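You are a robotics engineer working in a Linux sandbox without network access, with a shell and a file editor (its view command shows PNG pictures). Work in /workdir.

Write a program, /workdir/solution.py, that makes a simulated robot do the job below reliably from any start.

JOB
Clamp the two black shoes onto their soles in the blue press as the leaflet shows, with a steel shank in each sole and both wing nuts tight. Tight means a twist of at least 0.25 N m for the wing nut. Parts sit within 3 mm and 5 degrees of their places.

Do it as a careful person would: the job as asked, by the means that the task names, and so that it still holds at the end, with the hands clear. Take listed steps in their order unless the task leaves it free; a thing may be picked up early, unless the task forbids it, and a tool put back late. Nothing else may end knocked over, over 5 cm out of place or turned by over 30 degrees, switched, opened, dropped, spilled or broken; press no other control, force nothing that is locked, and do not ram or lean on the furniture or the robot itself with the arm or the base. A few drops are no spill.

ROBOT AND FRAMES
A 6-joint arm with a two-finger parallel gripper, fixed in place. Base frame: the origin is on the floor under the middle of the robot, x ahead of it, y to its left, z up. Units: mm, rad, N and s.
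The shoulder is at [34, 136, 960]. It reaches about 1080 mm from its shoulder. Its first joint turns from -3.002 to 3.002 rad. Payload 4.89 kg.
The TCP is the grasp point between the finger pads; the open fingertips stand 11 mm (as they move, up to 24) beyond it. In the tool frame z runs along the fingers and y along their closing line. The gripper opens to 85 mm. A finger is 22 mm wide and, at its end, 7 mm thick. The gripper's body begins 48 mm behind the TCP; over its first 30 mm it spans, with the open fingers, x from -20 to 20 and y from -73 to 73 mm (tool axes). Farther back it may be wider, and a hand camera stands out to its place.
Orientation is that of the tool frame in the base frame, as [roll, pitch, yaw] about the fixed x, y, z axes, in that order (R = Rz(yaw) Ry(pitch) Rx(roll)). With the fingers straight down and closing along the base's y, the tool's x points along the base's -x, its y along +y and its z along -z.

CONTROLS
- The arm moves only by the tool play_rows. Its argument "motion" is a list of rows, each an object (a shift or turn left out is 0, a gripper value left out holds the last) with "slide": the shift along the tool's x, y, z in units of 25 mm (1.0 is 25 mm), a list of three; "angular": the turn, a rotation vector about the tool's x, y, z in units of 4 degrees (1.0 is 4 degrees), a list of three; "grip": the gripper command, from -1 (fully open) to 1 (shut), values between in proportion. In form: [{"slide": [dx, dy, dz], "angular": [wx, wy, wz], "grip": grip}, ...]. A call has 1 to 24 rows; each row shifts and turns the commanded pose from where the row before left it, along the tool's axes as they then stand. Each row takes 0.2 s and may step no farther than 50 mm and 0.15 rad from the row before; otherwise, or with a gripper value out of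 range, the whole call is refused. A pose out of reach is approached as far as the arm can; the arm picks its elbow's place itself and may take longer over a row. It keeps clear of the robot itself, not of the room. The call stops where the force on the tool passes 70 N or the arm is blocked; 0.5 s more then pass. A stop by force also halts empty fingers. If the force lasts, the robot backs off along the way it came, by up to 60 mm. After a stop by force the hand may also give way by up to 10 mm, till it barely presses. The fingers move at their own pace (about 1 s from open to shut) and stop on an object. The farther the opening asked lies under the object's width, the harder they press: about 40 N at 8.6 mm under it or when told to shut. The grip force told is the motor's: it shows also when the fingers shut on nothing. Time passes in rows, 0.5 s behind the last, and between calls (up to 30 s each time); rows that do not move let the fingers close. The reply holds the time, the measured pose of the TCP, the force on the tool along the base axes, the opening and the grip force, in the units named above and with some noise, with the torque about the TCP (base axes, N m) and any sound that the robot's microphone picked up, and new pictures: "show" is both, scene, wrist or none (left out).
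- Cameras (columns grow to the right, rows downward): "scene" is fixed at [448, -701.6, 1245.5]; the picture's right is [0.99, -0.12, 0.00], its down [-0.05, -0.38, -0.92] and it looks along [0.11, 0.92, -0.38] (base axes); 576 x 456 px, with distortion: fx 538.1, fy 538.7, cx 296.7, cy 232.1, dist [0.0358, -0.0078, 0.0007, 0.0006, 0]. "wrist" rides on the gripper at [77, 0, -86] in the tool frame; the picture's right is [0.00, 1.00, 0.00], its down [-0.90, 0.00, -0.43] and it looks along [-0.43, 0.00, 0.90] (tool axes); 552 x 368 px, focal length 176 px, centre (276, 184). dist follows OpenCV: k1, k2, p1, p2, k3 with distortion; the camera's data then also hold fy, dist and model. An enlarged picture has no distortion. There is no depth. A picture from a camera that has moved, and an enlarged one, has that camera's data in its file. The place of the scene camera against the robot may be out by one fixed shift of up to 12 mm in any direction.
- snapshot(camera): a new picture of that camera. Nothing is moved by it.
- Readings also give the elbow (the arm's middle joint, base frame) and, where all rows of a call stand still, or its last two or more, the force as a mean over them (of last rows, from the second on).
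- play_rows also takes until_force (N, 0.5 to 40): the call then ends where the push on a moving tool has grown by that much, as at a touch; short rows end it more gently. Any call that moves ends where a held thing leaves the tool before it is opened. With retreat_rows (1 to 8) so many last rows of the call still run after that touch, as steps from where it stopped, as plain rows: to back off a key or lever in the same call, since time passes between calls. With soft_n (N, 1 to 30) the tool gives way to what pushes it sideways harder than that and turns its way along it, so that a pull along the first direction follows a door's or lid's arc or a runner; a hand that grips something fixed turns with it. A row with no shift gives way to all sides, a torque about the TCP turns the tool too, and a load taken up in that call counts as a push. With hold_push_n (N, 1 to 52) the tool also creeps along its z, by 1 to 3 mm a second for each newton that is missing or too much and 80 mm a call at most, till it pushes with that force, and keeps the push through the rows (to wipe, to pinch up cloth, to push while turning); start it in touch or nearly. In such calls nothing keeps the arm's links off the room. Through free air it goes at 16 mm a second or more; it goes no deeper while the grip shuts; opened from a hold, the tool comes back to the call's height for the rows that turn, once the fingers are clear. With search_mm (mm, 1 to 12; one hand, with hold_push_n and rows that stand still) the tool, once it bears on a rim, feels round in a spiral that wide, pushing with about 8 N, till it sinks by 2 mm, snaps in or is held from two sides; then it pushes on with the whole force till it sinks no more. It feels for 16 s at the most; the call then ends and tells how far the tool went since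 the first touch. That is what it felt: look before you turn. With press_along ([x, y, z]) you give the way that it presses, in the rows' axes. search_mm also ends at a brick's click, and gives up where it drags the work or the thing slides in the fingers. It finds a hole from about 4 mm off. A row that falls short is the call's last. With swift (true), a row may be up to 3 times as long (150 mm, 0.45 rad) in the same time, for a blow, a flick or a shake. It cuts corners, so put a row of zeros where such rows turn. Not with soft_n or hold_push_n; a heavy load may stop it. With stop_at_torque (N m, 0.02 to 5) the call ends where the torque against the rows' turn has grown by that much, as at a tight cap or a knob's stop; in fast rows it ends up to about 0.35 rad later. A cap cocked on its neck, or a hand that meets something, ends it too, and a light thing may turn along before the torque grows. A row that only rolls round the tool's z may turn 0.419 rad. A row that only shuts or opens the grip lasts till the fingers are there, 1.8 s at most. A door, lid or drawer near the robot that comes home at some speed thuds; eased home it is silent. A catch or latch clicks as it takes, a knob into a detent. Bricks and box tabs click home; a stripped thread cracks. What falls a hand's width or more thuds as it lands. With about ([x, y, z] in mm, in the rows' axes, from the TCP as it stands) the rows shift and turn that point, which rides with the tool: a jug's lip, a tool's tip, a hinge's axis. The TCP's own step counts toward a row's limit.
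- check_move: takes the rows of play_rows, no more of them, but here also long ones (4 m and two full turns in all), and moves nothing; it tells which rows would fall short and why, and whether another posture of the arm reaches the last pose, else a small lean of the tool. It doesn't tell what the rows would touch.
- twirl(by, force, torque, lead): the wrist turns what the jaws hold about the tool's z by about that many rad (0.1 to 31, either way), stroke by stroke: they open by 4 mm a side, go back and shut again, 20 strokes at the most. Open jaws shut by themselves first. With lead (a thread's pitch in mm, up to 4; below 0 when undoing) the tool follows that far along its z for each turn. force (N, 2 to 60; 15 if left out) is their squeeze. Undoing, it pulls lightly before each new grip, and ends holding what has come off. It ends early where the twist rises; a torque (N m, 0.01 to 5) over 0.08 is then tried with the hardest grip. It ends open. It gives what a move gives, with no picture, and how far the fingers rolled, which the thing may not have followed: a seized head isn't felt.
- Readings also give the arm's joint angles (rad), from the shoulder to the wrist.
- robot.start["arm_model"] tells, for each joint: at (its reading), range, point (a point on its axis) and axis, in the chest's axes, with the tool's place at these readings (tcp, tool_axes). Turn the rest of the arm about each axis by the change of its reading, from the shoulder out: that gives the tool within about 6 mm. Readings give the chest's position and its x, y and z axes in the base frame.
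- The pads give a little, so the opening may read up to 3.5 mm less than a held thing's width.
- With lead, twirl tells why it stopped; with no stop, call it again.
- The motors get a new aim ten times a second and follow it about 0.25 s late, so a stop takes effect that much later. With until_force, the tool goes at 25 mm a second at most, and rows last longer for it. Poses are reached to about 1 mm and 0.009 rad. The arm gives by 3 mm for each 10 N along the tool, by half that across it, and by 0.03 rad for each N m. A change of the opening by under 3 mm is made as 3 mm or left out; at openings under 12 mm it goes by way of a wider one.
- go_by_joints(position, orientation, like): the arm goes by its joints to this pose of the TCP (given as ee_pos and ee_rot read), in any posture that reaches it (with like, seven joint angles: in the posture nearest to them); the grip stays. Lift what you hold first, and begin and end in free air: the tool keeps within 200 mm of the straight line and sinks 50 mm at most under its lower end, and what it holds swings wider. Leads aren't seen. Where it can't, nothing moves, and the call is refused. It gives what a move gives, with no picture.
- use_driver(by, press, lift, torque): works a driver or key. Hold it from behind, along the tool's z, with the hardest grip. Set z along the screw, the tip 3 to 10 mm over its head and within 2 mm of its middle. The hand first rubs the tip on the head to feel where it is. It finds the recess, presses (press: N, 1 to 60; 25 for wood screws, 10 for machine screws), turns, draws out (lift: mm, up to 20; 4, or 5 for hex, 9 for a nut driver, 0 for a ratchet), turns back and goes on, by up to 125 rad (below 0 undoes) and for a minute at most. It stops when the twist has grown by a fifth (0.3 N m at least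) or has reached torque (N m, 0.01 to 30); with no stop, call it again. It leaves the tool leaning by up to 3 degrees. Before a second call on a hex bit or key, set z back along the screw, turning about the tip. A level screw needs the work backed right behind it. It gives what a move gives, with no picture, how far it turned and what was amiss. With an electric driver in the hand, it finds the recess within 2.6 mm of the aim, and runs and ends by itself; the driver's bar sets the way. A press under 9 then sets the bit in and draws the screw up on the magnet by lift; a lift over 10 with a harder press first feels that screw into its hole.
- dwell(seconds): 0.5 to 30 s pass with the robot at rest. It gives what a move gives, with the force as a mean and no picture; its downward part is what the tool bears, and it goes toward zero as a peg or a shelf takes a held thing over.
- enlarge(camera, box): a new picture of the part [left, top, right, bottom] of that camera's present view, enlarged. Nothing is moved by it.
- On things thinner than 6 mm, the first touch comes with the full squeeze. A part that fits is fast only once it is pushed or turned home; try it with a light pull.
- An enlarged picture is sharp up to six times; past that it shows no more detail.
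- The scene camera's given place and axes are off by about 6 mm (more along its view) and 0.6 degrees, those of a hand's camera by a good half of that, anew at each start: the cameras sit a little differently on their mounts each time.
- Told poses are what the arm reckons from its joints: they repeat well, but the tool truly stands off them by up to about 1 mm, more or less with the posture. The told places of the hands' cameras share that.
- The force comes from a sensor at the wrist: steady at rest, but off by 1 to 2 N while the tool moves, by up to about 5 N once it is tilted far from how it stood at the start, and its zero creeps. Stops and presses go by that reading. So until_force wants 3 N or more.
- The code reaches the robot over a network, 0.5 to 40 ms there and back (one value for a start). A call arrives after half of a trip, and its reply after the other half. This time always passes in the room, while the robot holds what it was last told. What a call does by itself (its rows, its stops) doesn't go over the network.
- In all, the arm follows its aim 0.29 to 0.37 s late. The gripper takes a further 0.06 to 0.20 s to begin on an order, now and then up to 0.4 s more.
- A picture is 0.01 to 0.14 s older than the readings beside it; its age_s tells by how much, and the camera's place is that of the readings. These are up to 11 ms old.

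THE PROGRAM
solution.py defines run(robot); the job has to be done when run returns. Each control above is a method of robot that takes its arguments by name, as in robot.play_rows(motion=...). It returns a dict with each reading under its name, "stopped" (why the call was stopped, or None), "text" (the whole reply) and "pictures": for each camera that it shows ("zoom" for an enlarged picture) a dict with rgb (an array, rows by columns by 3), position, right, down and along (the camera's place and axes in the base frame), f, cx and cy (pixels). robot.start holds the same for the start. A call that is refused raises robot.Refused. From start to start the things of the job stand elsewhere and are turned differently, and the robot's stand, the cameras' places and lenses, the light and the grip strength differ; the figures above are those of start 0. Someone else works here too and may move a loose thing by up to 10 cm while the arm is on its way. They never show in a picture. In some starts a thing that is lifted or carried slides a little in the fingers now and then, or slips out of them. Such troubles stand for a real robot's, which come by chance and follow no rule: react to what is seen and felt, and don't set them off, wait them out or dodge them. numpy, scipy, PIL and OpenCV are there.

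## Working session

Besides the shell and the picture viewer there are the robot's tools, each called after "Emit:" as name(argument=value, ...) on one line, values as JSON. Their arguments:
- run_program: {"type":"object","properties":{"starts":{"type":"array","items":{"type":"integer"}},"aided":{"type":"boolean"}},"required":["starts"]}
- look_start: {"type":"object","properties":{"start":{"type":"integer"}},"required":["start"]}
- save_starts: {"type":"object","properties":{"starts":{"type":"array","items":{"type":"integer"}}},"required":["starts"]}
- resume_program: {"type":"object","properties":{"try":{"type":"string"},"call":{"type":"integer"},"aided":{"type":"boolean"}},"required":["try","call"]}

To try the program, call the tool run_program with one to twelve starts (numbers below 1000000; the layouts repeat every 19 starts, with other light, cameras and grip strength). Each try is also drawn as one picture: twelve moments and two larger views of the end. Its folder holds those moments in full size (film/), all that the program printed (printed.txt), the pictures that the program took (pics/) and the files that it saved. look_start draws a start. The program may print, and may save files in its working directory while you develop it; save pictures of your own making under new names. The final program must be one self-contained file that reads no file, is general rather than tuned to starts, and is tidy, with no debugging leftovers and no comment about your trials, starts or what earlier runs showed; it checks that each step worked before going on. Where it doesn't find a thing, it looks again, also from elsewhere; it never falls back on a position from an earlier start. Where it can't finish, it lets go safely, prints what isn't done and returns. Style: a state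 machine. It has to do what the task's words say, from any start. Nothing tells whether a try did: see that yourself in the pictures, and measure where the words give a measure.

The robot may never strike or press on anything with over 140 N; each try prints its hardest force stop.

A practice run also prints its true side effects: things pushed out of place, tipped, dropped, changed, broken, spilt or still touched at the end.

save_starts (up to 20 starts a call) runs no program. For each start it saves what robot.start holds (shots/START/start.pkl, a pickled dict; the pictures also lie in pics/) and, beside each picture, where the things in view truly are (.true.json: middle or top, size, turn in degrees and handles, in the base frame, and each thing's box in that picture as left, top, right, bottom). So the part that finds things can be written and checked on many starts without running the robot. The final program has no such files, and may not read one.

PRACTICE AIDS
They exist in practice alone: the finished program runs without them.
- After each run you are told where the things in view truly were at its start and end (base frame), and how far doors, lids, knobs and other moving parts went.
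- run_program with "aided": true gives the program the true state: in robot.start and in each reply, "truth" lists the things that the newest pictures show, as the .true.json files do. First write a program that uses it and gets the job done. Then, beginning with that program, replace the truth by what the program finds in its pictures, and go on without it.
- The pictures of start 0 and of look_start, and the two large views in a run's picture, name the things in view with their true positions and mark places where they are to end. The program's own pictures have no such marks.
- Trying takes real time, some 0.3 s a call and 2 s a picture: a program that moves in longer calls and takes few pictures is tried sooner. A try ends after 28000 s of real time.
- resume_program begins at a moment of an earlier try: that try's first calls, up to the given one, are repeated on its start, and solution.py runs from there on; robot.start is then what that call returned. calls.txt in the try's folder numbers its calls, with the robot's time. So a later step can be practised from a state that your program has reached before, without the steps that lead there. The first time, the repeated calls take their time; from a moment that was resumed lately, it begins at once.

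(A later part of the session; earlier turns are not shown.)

View /workdir/v/a.png

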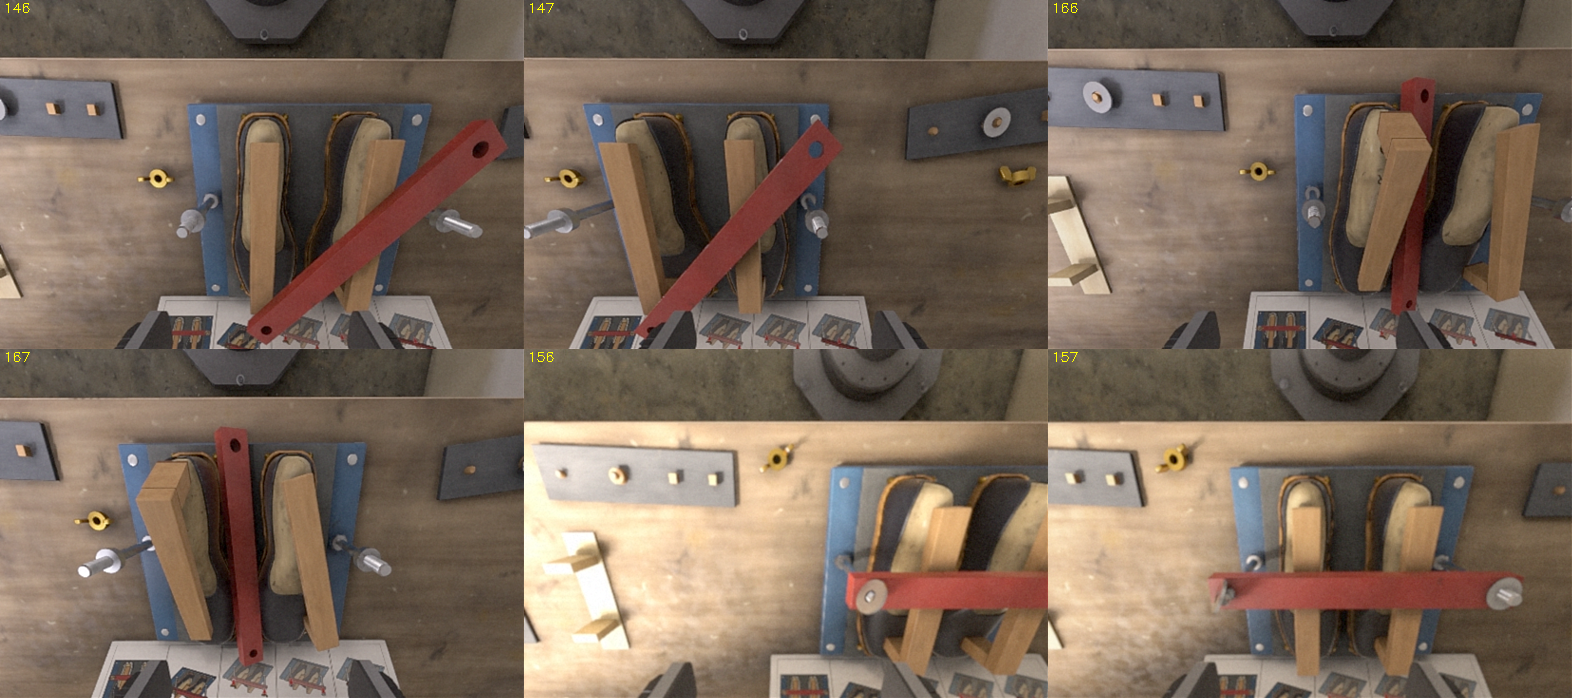

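```bash
cd /workdir; ls; wc -l src/*.py
```

```text
foot.npy
pics
runs
shoe.npy
shoeviews.pkl
shots
solution.py
src
src_026
src_027
src_030
src_031
start0
survey.pkl
tools
v
views.pkl
   115 src/a_base.py
   169 src/b_arm.py
   152 src/c_shapes.py
   190 src/d_parts.py
   305 src/e_vision.py
   120 src/f_bench.py
   276 src/g_plan.py
   414 src/h_worker.py
   276 src/i_job.py
  2017 total
```

```bash
cd /workdir; cat src/a_base.py src/b_arm.py src/c_shapes.py
```

```text
"""Clamps a pair of shoes onto their soles in the sole press.

Lengths are in mm and poses are 4 x 4 matrices. Once the press is found, all poses are
given in the bench frame: its origin lies on the bench top under the middle of the press,
x runs from the heels to the toes, y to the left and z up.
"""
import collections
import contextlib
import copy
import enum
import functools
import itertools

import cv2
import numpy as np
from scipy.spatial import ConvexHull
from scipy.spatial.transform import Rotation

EX, EY, EZ = np.eye(3)


class Retry(Exception):
    """A step did not work, and the state of the job has to be looked at again."""


class Dropped(Retry):
    """A thing has fallen, and may have moved others."""


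# ---------------------------------------------------------------- poses

def shift(x=0.0, y=0.0, z=0.0):
    pose = np.eye(4)
    pose[:3, 3] = x, y, z
    return pose


def spin(rotvec):
    pose = np.eye(4)
    pose[:3, :3] = cv2.Rodrigues(np.array(rotvec, float))[0]
    return pose


def turn(axis, degrees):
    return spin(np.radians(degrees) * np.asarray(axis))


def flat(x, y, z=0.0, yaw=0.0):
    return shift(x, y, z) @ turn(EZ, yaw)


def inv(pose):
    back = np.eye(4)
    back[:3, :3] = pose[:3, :3].T
    back[:3, 3] = -pose[:3, 3] @ pose[:3, :3]
    return back


def apply(pose, points):
    return np.asarray(points, float) @ pose[:3, :3].T + pose[:3, 3]


def rotvec_of(matrix):
    return Rotation.from_matrix(matrix[:3, :3]).as_rotvec()


def nudged(pose, delta):
    """The pose shifted by delta[:3] and turned about its own origin by delta[3:]."""
    moved = spin(delta[3:]) @ pose
    moved[:3, 3] = pose[:3, 3] + delta[:3]
    return moved


def difference(start, goal):
    """The delta for which nudged(start, delta) is the goal."""
    return np.r_[goal[:3, 3] - start[:3, 3], rotvec_of(goal[:3, :3] @ start[:3, :3].T)]


def apart(a, b):
    """Distance in mm and angle in degrees between two poses."""
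    delta = difference(a, b)
    return np.linalg.norm(delta[:3]), np.degrees(np.linalg.norm(delta[3:]))


def yaw_of(pose):
    return np.degrees(np.arctan2(pose[1, 0], pose[0, 0]))


def tilt_of(pose):
    return np.degrees(np.arccos(np.clip(pose[2, 2], -1, 1)))


def heading_of(tool):
    """The yaw of a hand with its fingers down, as hand() takes it."""
    return np.degrees(np.arctan2(-tool[0, 1], tool[1, 1]))


def wrap(degrees, period=360.0):
    return (degrees + period / 2) % period - period / 2


def unit(vectors):
    vectors = np.asarray(vectors, float)
    return vectors / np.maximum(np.linalg.norm(vectors, axis=-1, keepdims=True), 1e-9)


def pointing(start, end):
    """A pose at the start whose z points to the end."""
    return shift(*start) @ turn(unit(unit(end - start) + EZ), 180)


def hand(x, y, z, yaw=0.0, pitch=0.0, roll=0.0):
    """A tool pose with the fingers down. At yaw 0 they close along y and the camera is on
    the -x side; pitch leans the hand toward its camera, and roll toward its -y finger."""
    return flat(x, y, z, yaw) @ turn(EX, roll) @ turn(EY, 180 - pitch)


# ---------------------------------------------------------------- the arm

FULL_OPENING = 85.0


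def fingertip(opening):
    """How far the fingertips stand beyond the TCP at this opening."""
    return np.sqrt(57.5 ** 2 - (opening / 2 - 5.6) ** 2) - 33.0


class Kinematics:
    """The arm's chain, from robot.start["arm_model"], in the base frame."""

    SPARE = np.array([0.1, 0.1, 0.25, 0.1, 0.1, 0.1])

    def __init__(self, start):
        model = start["arm_model"]
        chest = shift(*start["chest position"])
        chest[:3, :3] = np.array(start["chest axes"]).T
        self.zero = np.array(model["at"])
        self.limits = np.array(model["range"])
        self.joints = np.flatnonzero(self.limits[:, 1] > self.limits[:, 0])
        self.points = apply(chest, model["point"])
        self.axes = unit(np.array(model["axis"]) @ chest[:3, :3].T)
        tool = shift(*model["tcp"])
        tool[:3, :3] = Rotation.from_matrix(np.array(model["tool_axes"]).T).as_matrix()
        self.tool = chest @ tool

    def forward(self, angles):
        """The tool's pose, and a point on each joint's axis with that axis."""
        chain, points, axes = np.eye(4), [], []
        for j in self.joints:
            points.append(apply(chain, self.points[j]))
            axes.append(chain[:3, :3] @ self.axes[j])
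            link = spin(self.axes[j] * (angles[j] - self.zero[j]))
            link[:3, 3] = self.points[j] - link[:3, :3] @ self.points[j]
            chain = chain @ link
        return chain @ self.tool, np.array(points), np.array(axes)

    def solve(self, goal):
        """Joint angles that reach the goal with room to spare, the elbow up, or None."""
        angles = self.zero.copy()
        there, here = (pose[:3, 3] - self.points[0] for pose in (goal, self.tool))
        angles[0] += np.arctan2(np.cross(here, there)[2], here[:2] @ there[:2])
        angles[-1] += np.radians(yaw_of(inv(self.forward(angles)[0]) @ goal))
        for _ in range(14):
            tool, points, axes = self.forward(angles)
            error = difference(tool, goal) * [1, 1, 1, 300, 300, 300]
            if np.linalg.norm(error) < 1:
                angles[-1] = wrap(angles[-1], 2 * np.pi)
                low, high = self.limits[self.joints].T
                moving = angles[self.joints]
                inside = np.all((moving > low + self.SPARE) & (moving < high - self.SPARE))
                wrist_bent = np.linalg.norm(np.cross(axes[3], axes[5])) > 0.45
                return angles if inside and wrist_bent else None
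            jacobian = np.c_[np.cross(axes, tool[:3, 3] - points), 300 * axes].T
            step = np.linalg.solve(jacobian.T @ jacobian + 25 * np.eye(6), jacobian.T @ error)
            angles[self.joints] += step * min(1.0, 0.5 / np.abs(step).max())
        return None


class Arm:
    """Moves the tool to poses in the bench frame and keeps the newest readings.

    Rows add to the arm's aim, about which the measured pose scatters, so the aim is
    followed with a Kalman filter."""

    SCATTER = np.diag(np.r_[[0.35] * 3, [0.003] * 3] ** 2)

    def __init__(self, robot):
        self.robot = robot
        self.kinematics = Kinematics(robot.start)
        self.frame = np.eye(4)
        self.reading = robot.start
        self.aim, self.doubt = self.pose, self.SCATTER

    @property
    def pose(self):
        told = shift(*self.reading["ee_pos"])
        told[:3, :3] = Rotation.from_euler("xyz", self.reading["ee_rot"]).as_matrix()
        return inv(self.frame) @ told

    @property
    def angles(self):
        return np.array(self.reading["joint angles"])

    @property
    def opening(self):
        return self.reading["width"]

    @property
    def force(self):
        told = self.reading.get("mean force", self.reading["contact_force"])
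        return np.array(told) @ self.frame[:3, :3]

    @property
    def torque(self):
        return np.array(self.reading["torque"]) @ self.frame[:3, :3]

    def reach(self, pose):
        """The last joint's angle and the hand's and wrist's bodies at a pose, or None if it is out of reach."""
        angles = self.kinematics.solve(self.frame @ pose)
        if angles is None:
            return None
        elbow, first, second = apply(inv(self.frame), self.kinematics.forward(angles)[1][2:5])
        third = apply(pose, EZ * apply(inv(pose), second))
        links = [pointing(first, elbow), pointing(first, second), pointing(second, third)]
        return angles[-1], [(PALM, pose), *((LINK, link) for link in links)]

    def set_frame(self, frame):
        self.frame, self.aim = frame, inv(frame) @ self.frame @ self.aim

    def play(self, rows, aim, **options):
        """Plays rows that lead to the aim. Returns why the arm stopped early, or None."""
        self.reading = self.robot.play_rows(motion=rows, **options)
        stopped = self.reading["stopped"]
        distance, angle = apart(aim, self.pose)
        if stopped or "hold_push_n" in options or distance > 8 or angle > 2:
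            self.aim, self.doubt = self.pose, 9 * self.SCATTER
            return stopped or (None if "hold_push_n" in options else "fell short")
        lever = np.eye(6)
        lever[:3, 3:] = np.cross(aim[:3, 3] - self.aim[:3, 3], np.eye(3))
        doubt = lever @ self.doubt @ lever.T + 0.02 * self.SCATTER
        if max(apart(aim, self.aim)) > 2:
            gain = doubt @ np.linalg.inv(doubt + self.SCATTER)
            aim, doubt = nudged(aim, gain @ difference(aim, self.pose)), doubt - gain @ doubt
        self.aim, self.doubt = aim, doubt + self.SCATTER * (distance > 1.8)
        return None

    def move(self, *poses, step=45.0, turn_step=0.14, opening=None, **options):
        """Straight moves through the poses. Returns why the arm stopped early, or None."""
        stations = list(subdivide(self.aim, poses, step, turn_step))
        for first in range(0, len(stations), 24):
            batch = stations[first:first + 24]
            rows = rows_through(self.aim, batch)
            if opening is not None:
                rows[0]["grip"] = grip_value(opening)
            stopped = self.play(rows, batch[-1], **options)
            if stopped:
                return stopped
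        return None

    def grip(self, opening):
        self.play([{"grip": grip_value(opening)}, {}, {}], self.aim)

    def rest(self):
        self.play([{}, {}, {}], self.aim)


def rows_through(here, poses):
    steps = [inv(a) @ b for a, b in zip([here, *poses], poses)]
    return [{"slide": np.round(step[:3, 3] / 25, 6).tolist(),
             "angular": np.round(np.degrees(rotvec_of(step)) / 4, 6).tolist()} for step in steps]


def grip_value(opening):
    return float(np.clip(1 - 2 * opening / FULL_OPENING, -1, 1))


def subdivide(here, poses, step, turn_step):
    for goal in poses:
        delta = difference(here, goal)
        count = int(max(1, np.ceil(np.linalg.norm(delta[:3]) / step),
                        np.ceil(np.linalg.norm(delta[3:]) / min(turn_step, 0.5))))
        for k in range(1, count + 1):
            yield nudged(here, delta * k / count)
        here = goal


# ---------------------------------------------------------------- shapes

def circle(radius, x=0.0, y=0.0, corners=24):
    angles = (np.arange(corners) + 0.5) * 2 * np.pi / corners
    return np.c_[np.cos(angles), np.sin(angles)] * radius / np.cos(np.pi / corners) + [x, y]


def rectangle(x0, x1, y0, y1):
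    return np.array([[x0, y0], [x1, y0], [x1, y1], [x0, y1]], float)


def inset(outline, depth):
    """An anticlockwise outline moved inward."""
    tangents = unit(unit(np.roll(outline, -1, axis=0) - outline) + unit(outline - np.roll(outline, 1, axis=0)))
    return outline + depth * tangents[:, ::-1] * [-1, 1]


def along(a, b, spacing):
    count = max(1, int(round(np.linalg.norm(b - a) / spacing)))
    return a + (b - a) * ((np.arange(count) + 0.5) / count)[:, None]


class Shape:
    """A thing's edges, as points with a tangent and the normals of the two faces that meet
    there, the convex solids that fill it, as sets of planes, and its colours."""

    def __init__(self, spacing, hiding=True):
        self.spacing, self.hiding = spacing, hiding
        self.edges = np.zeros((0, 4, 3))
        self.creased = np.zeros(0, bool)
        self.solids = []
        self.tints, self.skin = (), np.zeros((0, 3))

    @property
    def points(self):
        return self.edges[:, 0]

    def bounds(self):
        return np.array([self.points.min(axis=0), self.points.max(axis=0)])

    def ball(self):
        middle = self.bounds.mean(axis=0)
        return middle, np.linalg.norm(self.points - middle, axis=1).max()

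    def painted(self, skin, *tints):
        """Sets the thing's colours, and points at which they show."""
        self.skin, self.tints = np.array(skin, float), tints
        return self

    def edge(self, a, b, face, other_face, creased=True, pose=np.eye(4)):
        points = apply(pose, along(a, b, self.spacing))
        vectors = unit([b - a, face, other_face]) @ pose[:3, :3].T
        rows = np.concatenate([points[:, None], np.tile(vectors, (len(points), 1, 1))], axis=1)
        self.edges = np.concatenate([self.edges, rows])
        self.creased = np.r_[self.creased, [creased] * len(points)]

    def ring(self, outline, z, face=EZ, wall=1.0, pose=np.eye(4)):
        """A closed edge, anticlockwise; with wall=0 it shows only from the side of its face."""
        corners = np.c_[outline, np.broadcast_to(z, len(outline))]
        for a, b in zip(corners, np.roll(corners, -1, axis=0)):
            side = wall * unit(np.cross(b - a, EZ)) + (1 - wall) * face
            self.edge(a, b, face, side, pose=pose)
        return self

    def fill(self, outline, z0, z1, pose=np.eye(4)):
        corners = np.c_[outline, np.zeros(len(outline))]
        normals = np.r_[unit(np.cross(np.roll(corners, -1, axis=0) - corners, EZ)), [EZ, -EZ]]
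        anchors = apply(pose, np.r_[corners, [EZ * z1, EZ * z0]])
        normals = normals @ pose[:3, :3].T
        self.solids.append(np.c_[normals, -np.sum(normals * anchors, axis=1)])
        return self

    def prism(self, outline, z0, z1, pose=np.eye(4)):
        self.ring(outline, z1, EZ, pose=pose).ring(outline, z0, -EZ, pose=pose)
        corners = np.c_[outline, np.zeros(len(outline))]
        walls = unit(np.cross(np.roll(corners, -1, axis=0) - corners, EZ))
        if z1 - z0 > 1.5 * self.spacing:
            for corner, wall, previous in zip(corners, walls, np.roll(walls, 1, axis=0)):
                self.edge(corner + EZ * z0, corner + EZ * z1, wall, previous, wall @ previous < 0.5, pose)
        return self.fill(outline, z0, z1, pose)

    def box(self, x0, x1, y0, y1, z0, z1):
        return self.prism(rectangle(x0, x1, y0, y1), z0, z1)

    def loft(self, sections):
        """A smooth skin over a row of arches."""
        faces = unit(np.cross(sections[1:, :-1] - sections[:-1, 1:], sections[:-1, :-1] - sections[1:, 1:]))
        faces = np.pad(faces, ((1, 1), (1, 1), (0, 0)))
        faces[0], faces[-1], faces[:, 0], faces[:, -1] = -EX, EX, -EZ, -EZ
        for i, j in np.ndindex(sections.shape[:2]):
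            if i + 1 < len(sections):
                self.edge(sections[i, j], sections[i + 1, j], faces[i + 1, j], faces[i + 1, j + 1], False)
            if j + 1 < sections.shape[1]:
                self.edge(sections[i, j], sections[i, j + 1], faces[i, j + 1], faces[i + 1, j + 1], False)
        for arch, face in ((sections[0], -EX), (sections[-1], EX)):
            self.edge(arch[0], arch[-1], face, -EZ, False)
        for pair in zip(sections[:, ::2], sections[1:, ::2]):
            self.solids.append(ConvexHull(np.concatenate(pair)).equations + [0, 0, 0, 1])
        return self

    def narrowed(self, share):
        """The shape with its edges squeezed along y."""
        narrow = copy.copy(self)
        narrow.edges = self.edges * [1, share, 1]
        return narrow

    def distance(self, points):
        """A lower bound of the points' distance from the solids; negative inside."""
        nearest = np.full(len(points), np.inf)
        for planes in self.solids:
            nearest = np.minimum(nearest, (points @ planes[:, :3].T + planes[:, 3]).max(axis=1))
        return nearest

    def hides(self, eye, points, margin=-0.3):
        """Which of the points the solids, grown by the margin, hide from the eye."""
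        hidden = np.zeros(len(points), bool)
        for planes in self.solids:
            outside = planes[:, :3] @ eye + planes[:, 3] - margin
            slope = (points - eye) @ planes[:, :3].T + 1e-9
            crossing = -outside / slope
            enter = np.where(slope < 0, crossing, 0).max(axis=1)
            leave = np.where(slope > 0, crossing, 1).min(axis=1)
            hidden |= np.maximum(enter, 0) < np.minimum(leave, 1)
        return hidden

    def seen_from(self, eye):
        """The edges that show from the eye, and which of them are outlines."""
        facing = np.einsum("nij,nj->ni", self.edges[:, 2:], eye - self.points) > 0
        outline = facing[:, 0] != facing[:, 1]
        shown = np.flatnonzero(outline | (facing[:, 0] & self.creased))
        shown = shown[~self.hides(eye, self.points[shown])]
        return self.edges[shown], outline[shown]


def clearance(bodies, obstacles, enough):
    """The least gap between two lists of (shape, pose), up to enough."""
    least = enough
    for (body, body_pose), (obstacle, obstacle_pose) in itertools.product(bodies, obstacles):
        relative = inv(obstacle_pose) @ body_pose
        span = np.linalg.norm(apply(relative, body.ball[0]) - obstacle.ball[0])
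        if span > body.ball[1] + obstacle.ball[1] + least:
            continue
        for solid, points in ((obstacle, apply(relative, body.points)),
                              (body, apply(inv(relative), obstacle.points))):
            near = np.all((points > solid.bounds[0] - enough) & (points < solid.bounds[1] + enough), axis=1)
            if near.any():
                least = min(least, solid.distance(points[near]).min())
    return least
```

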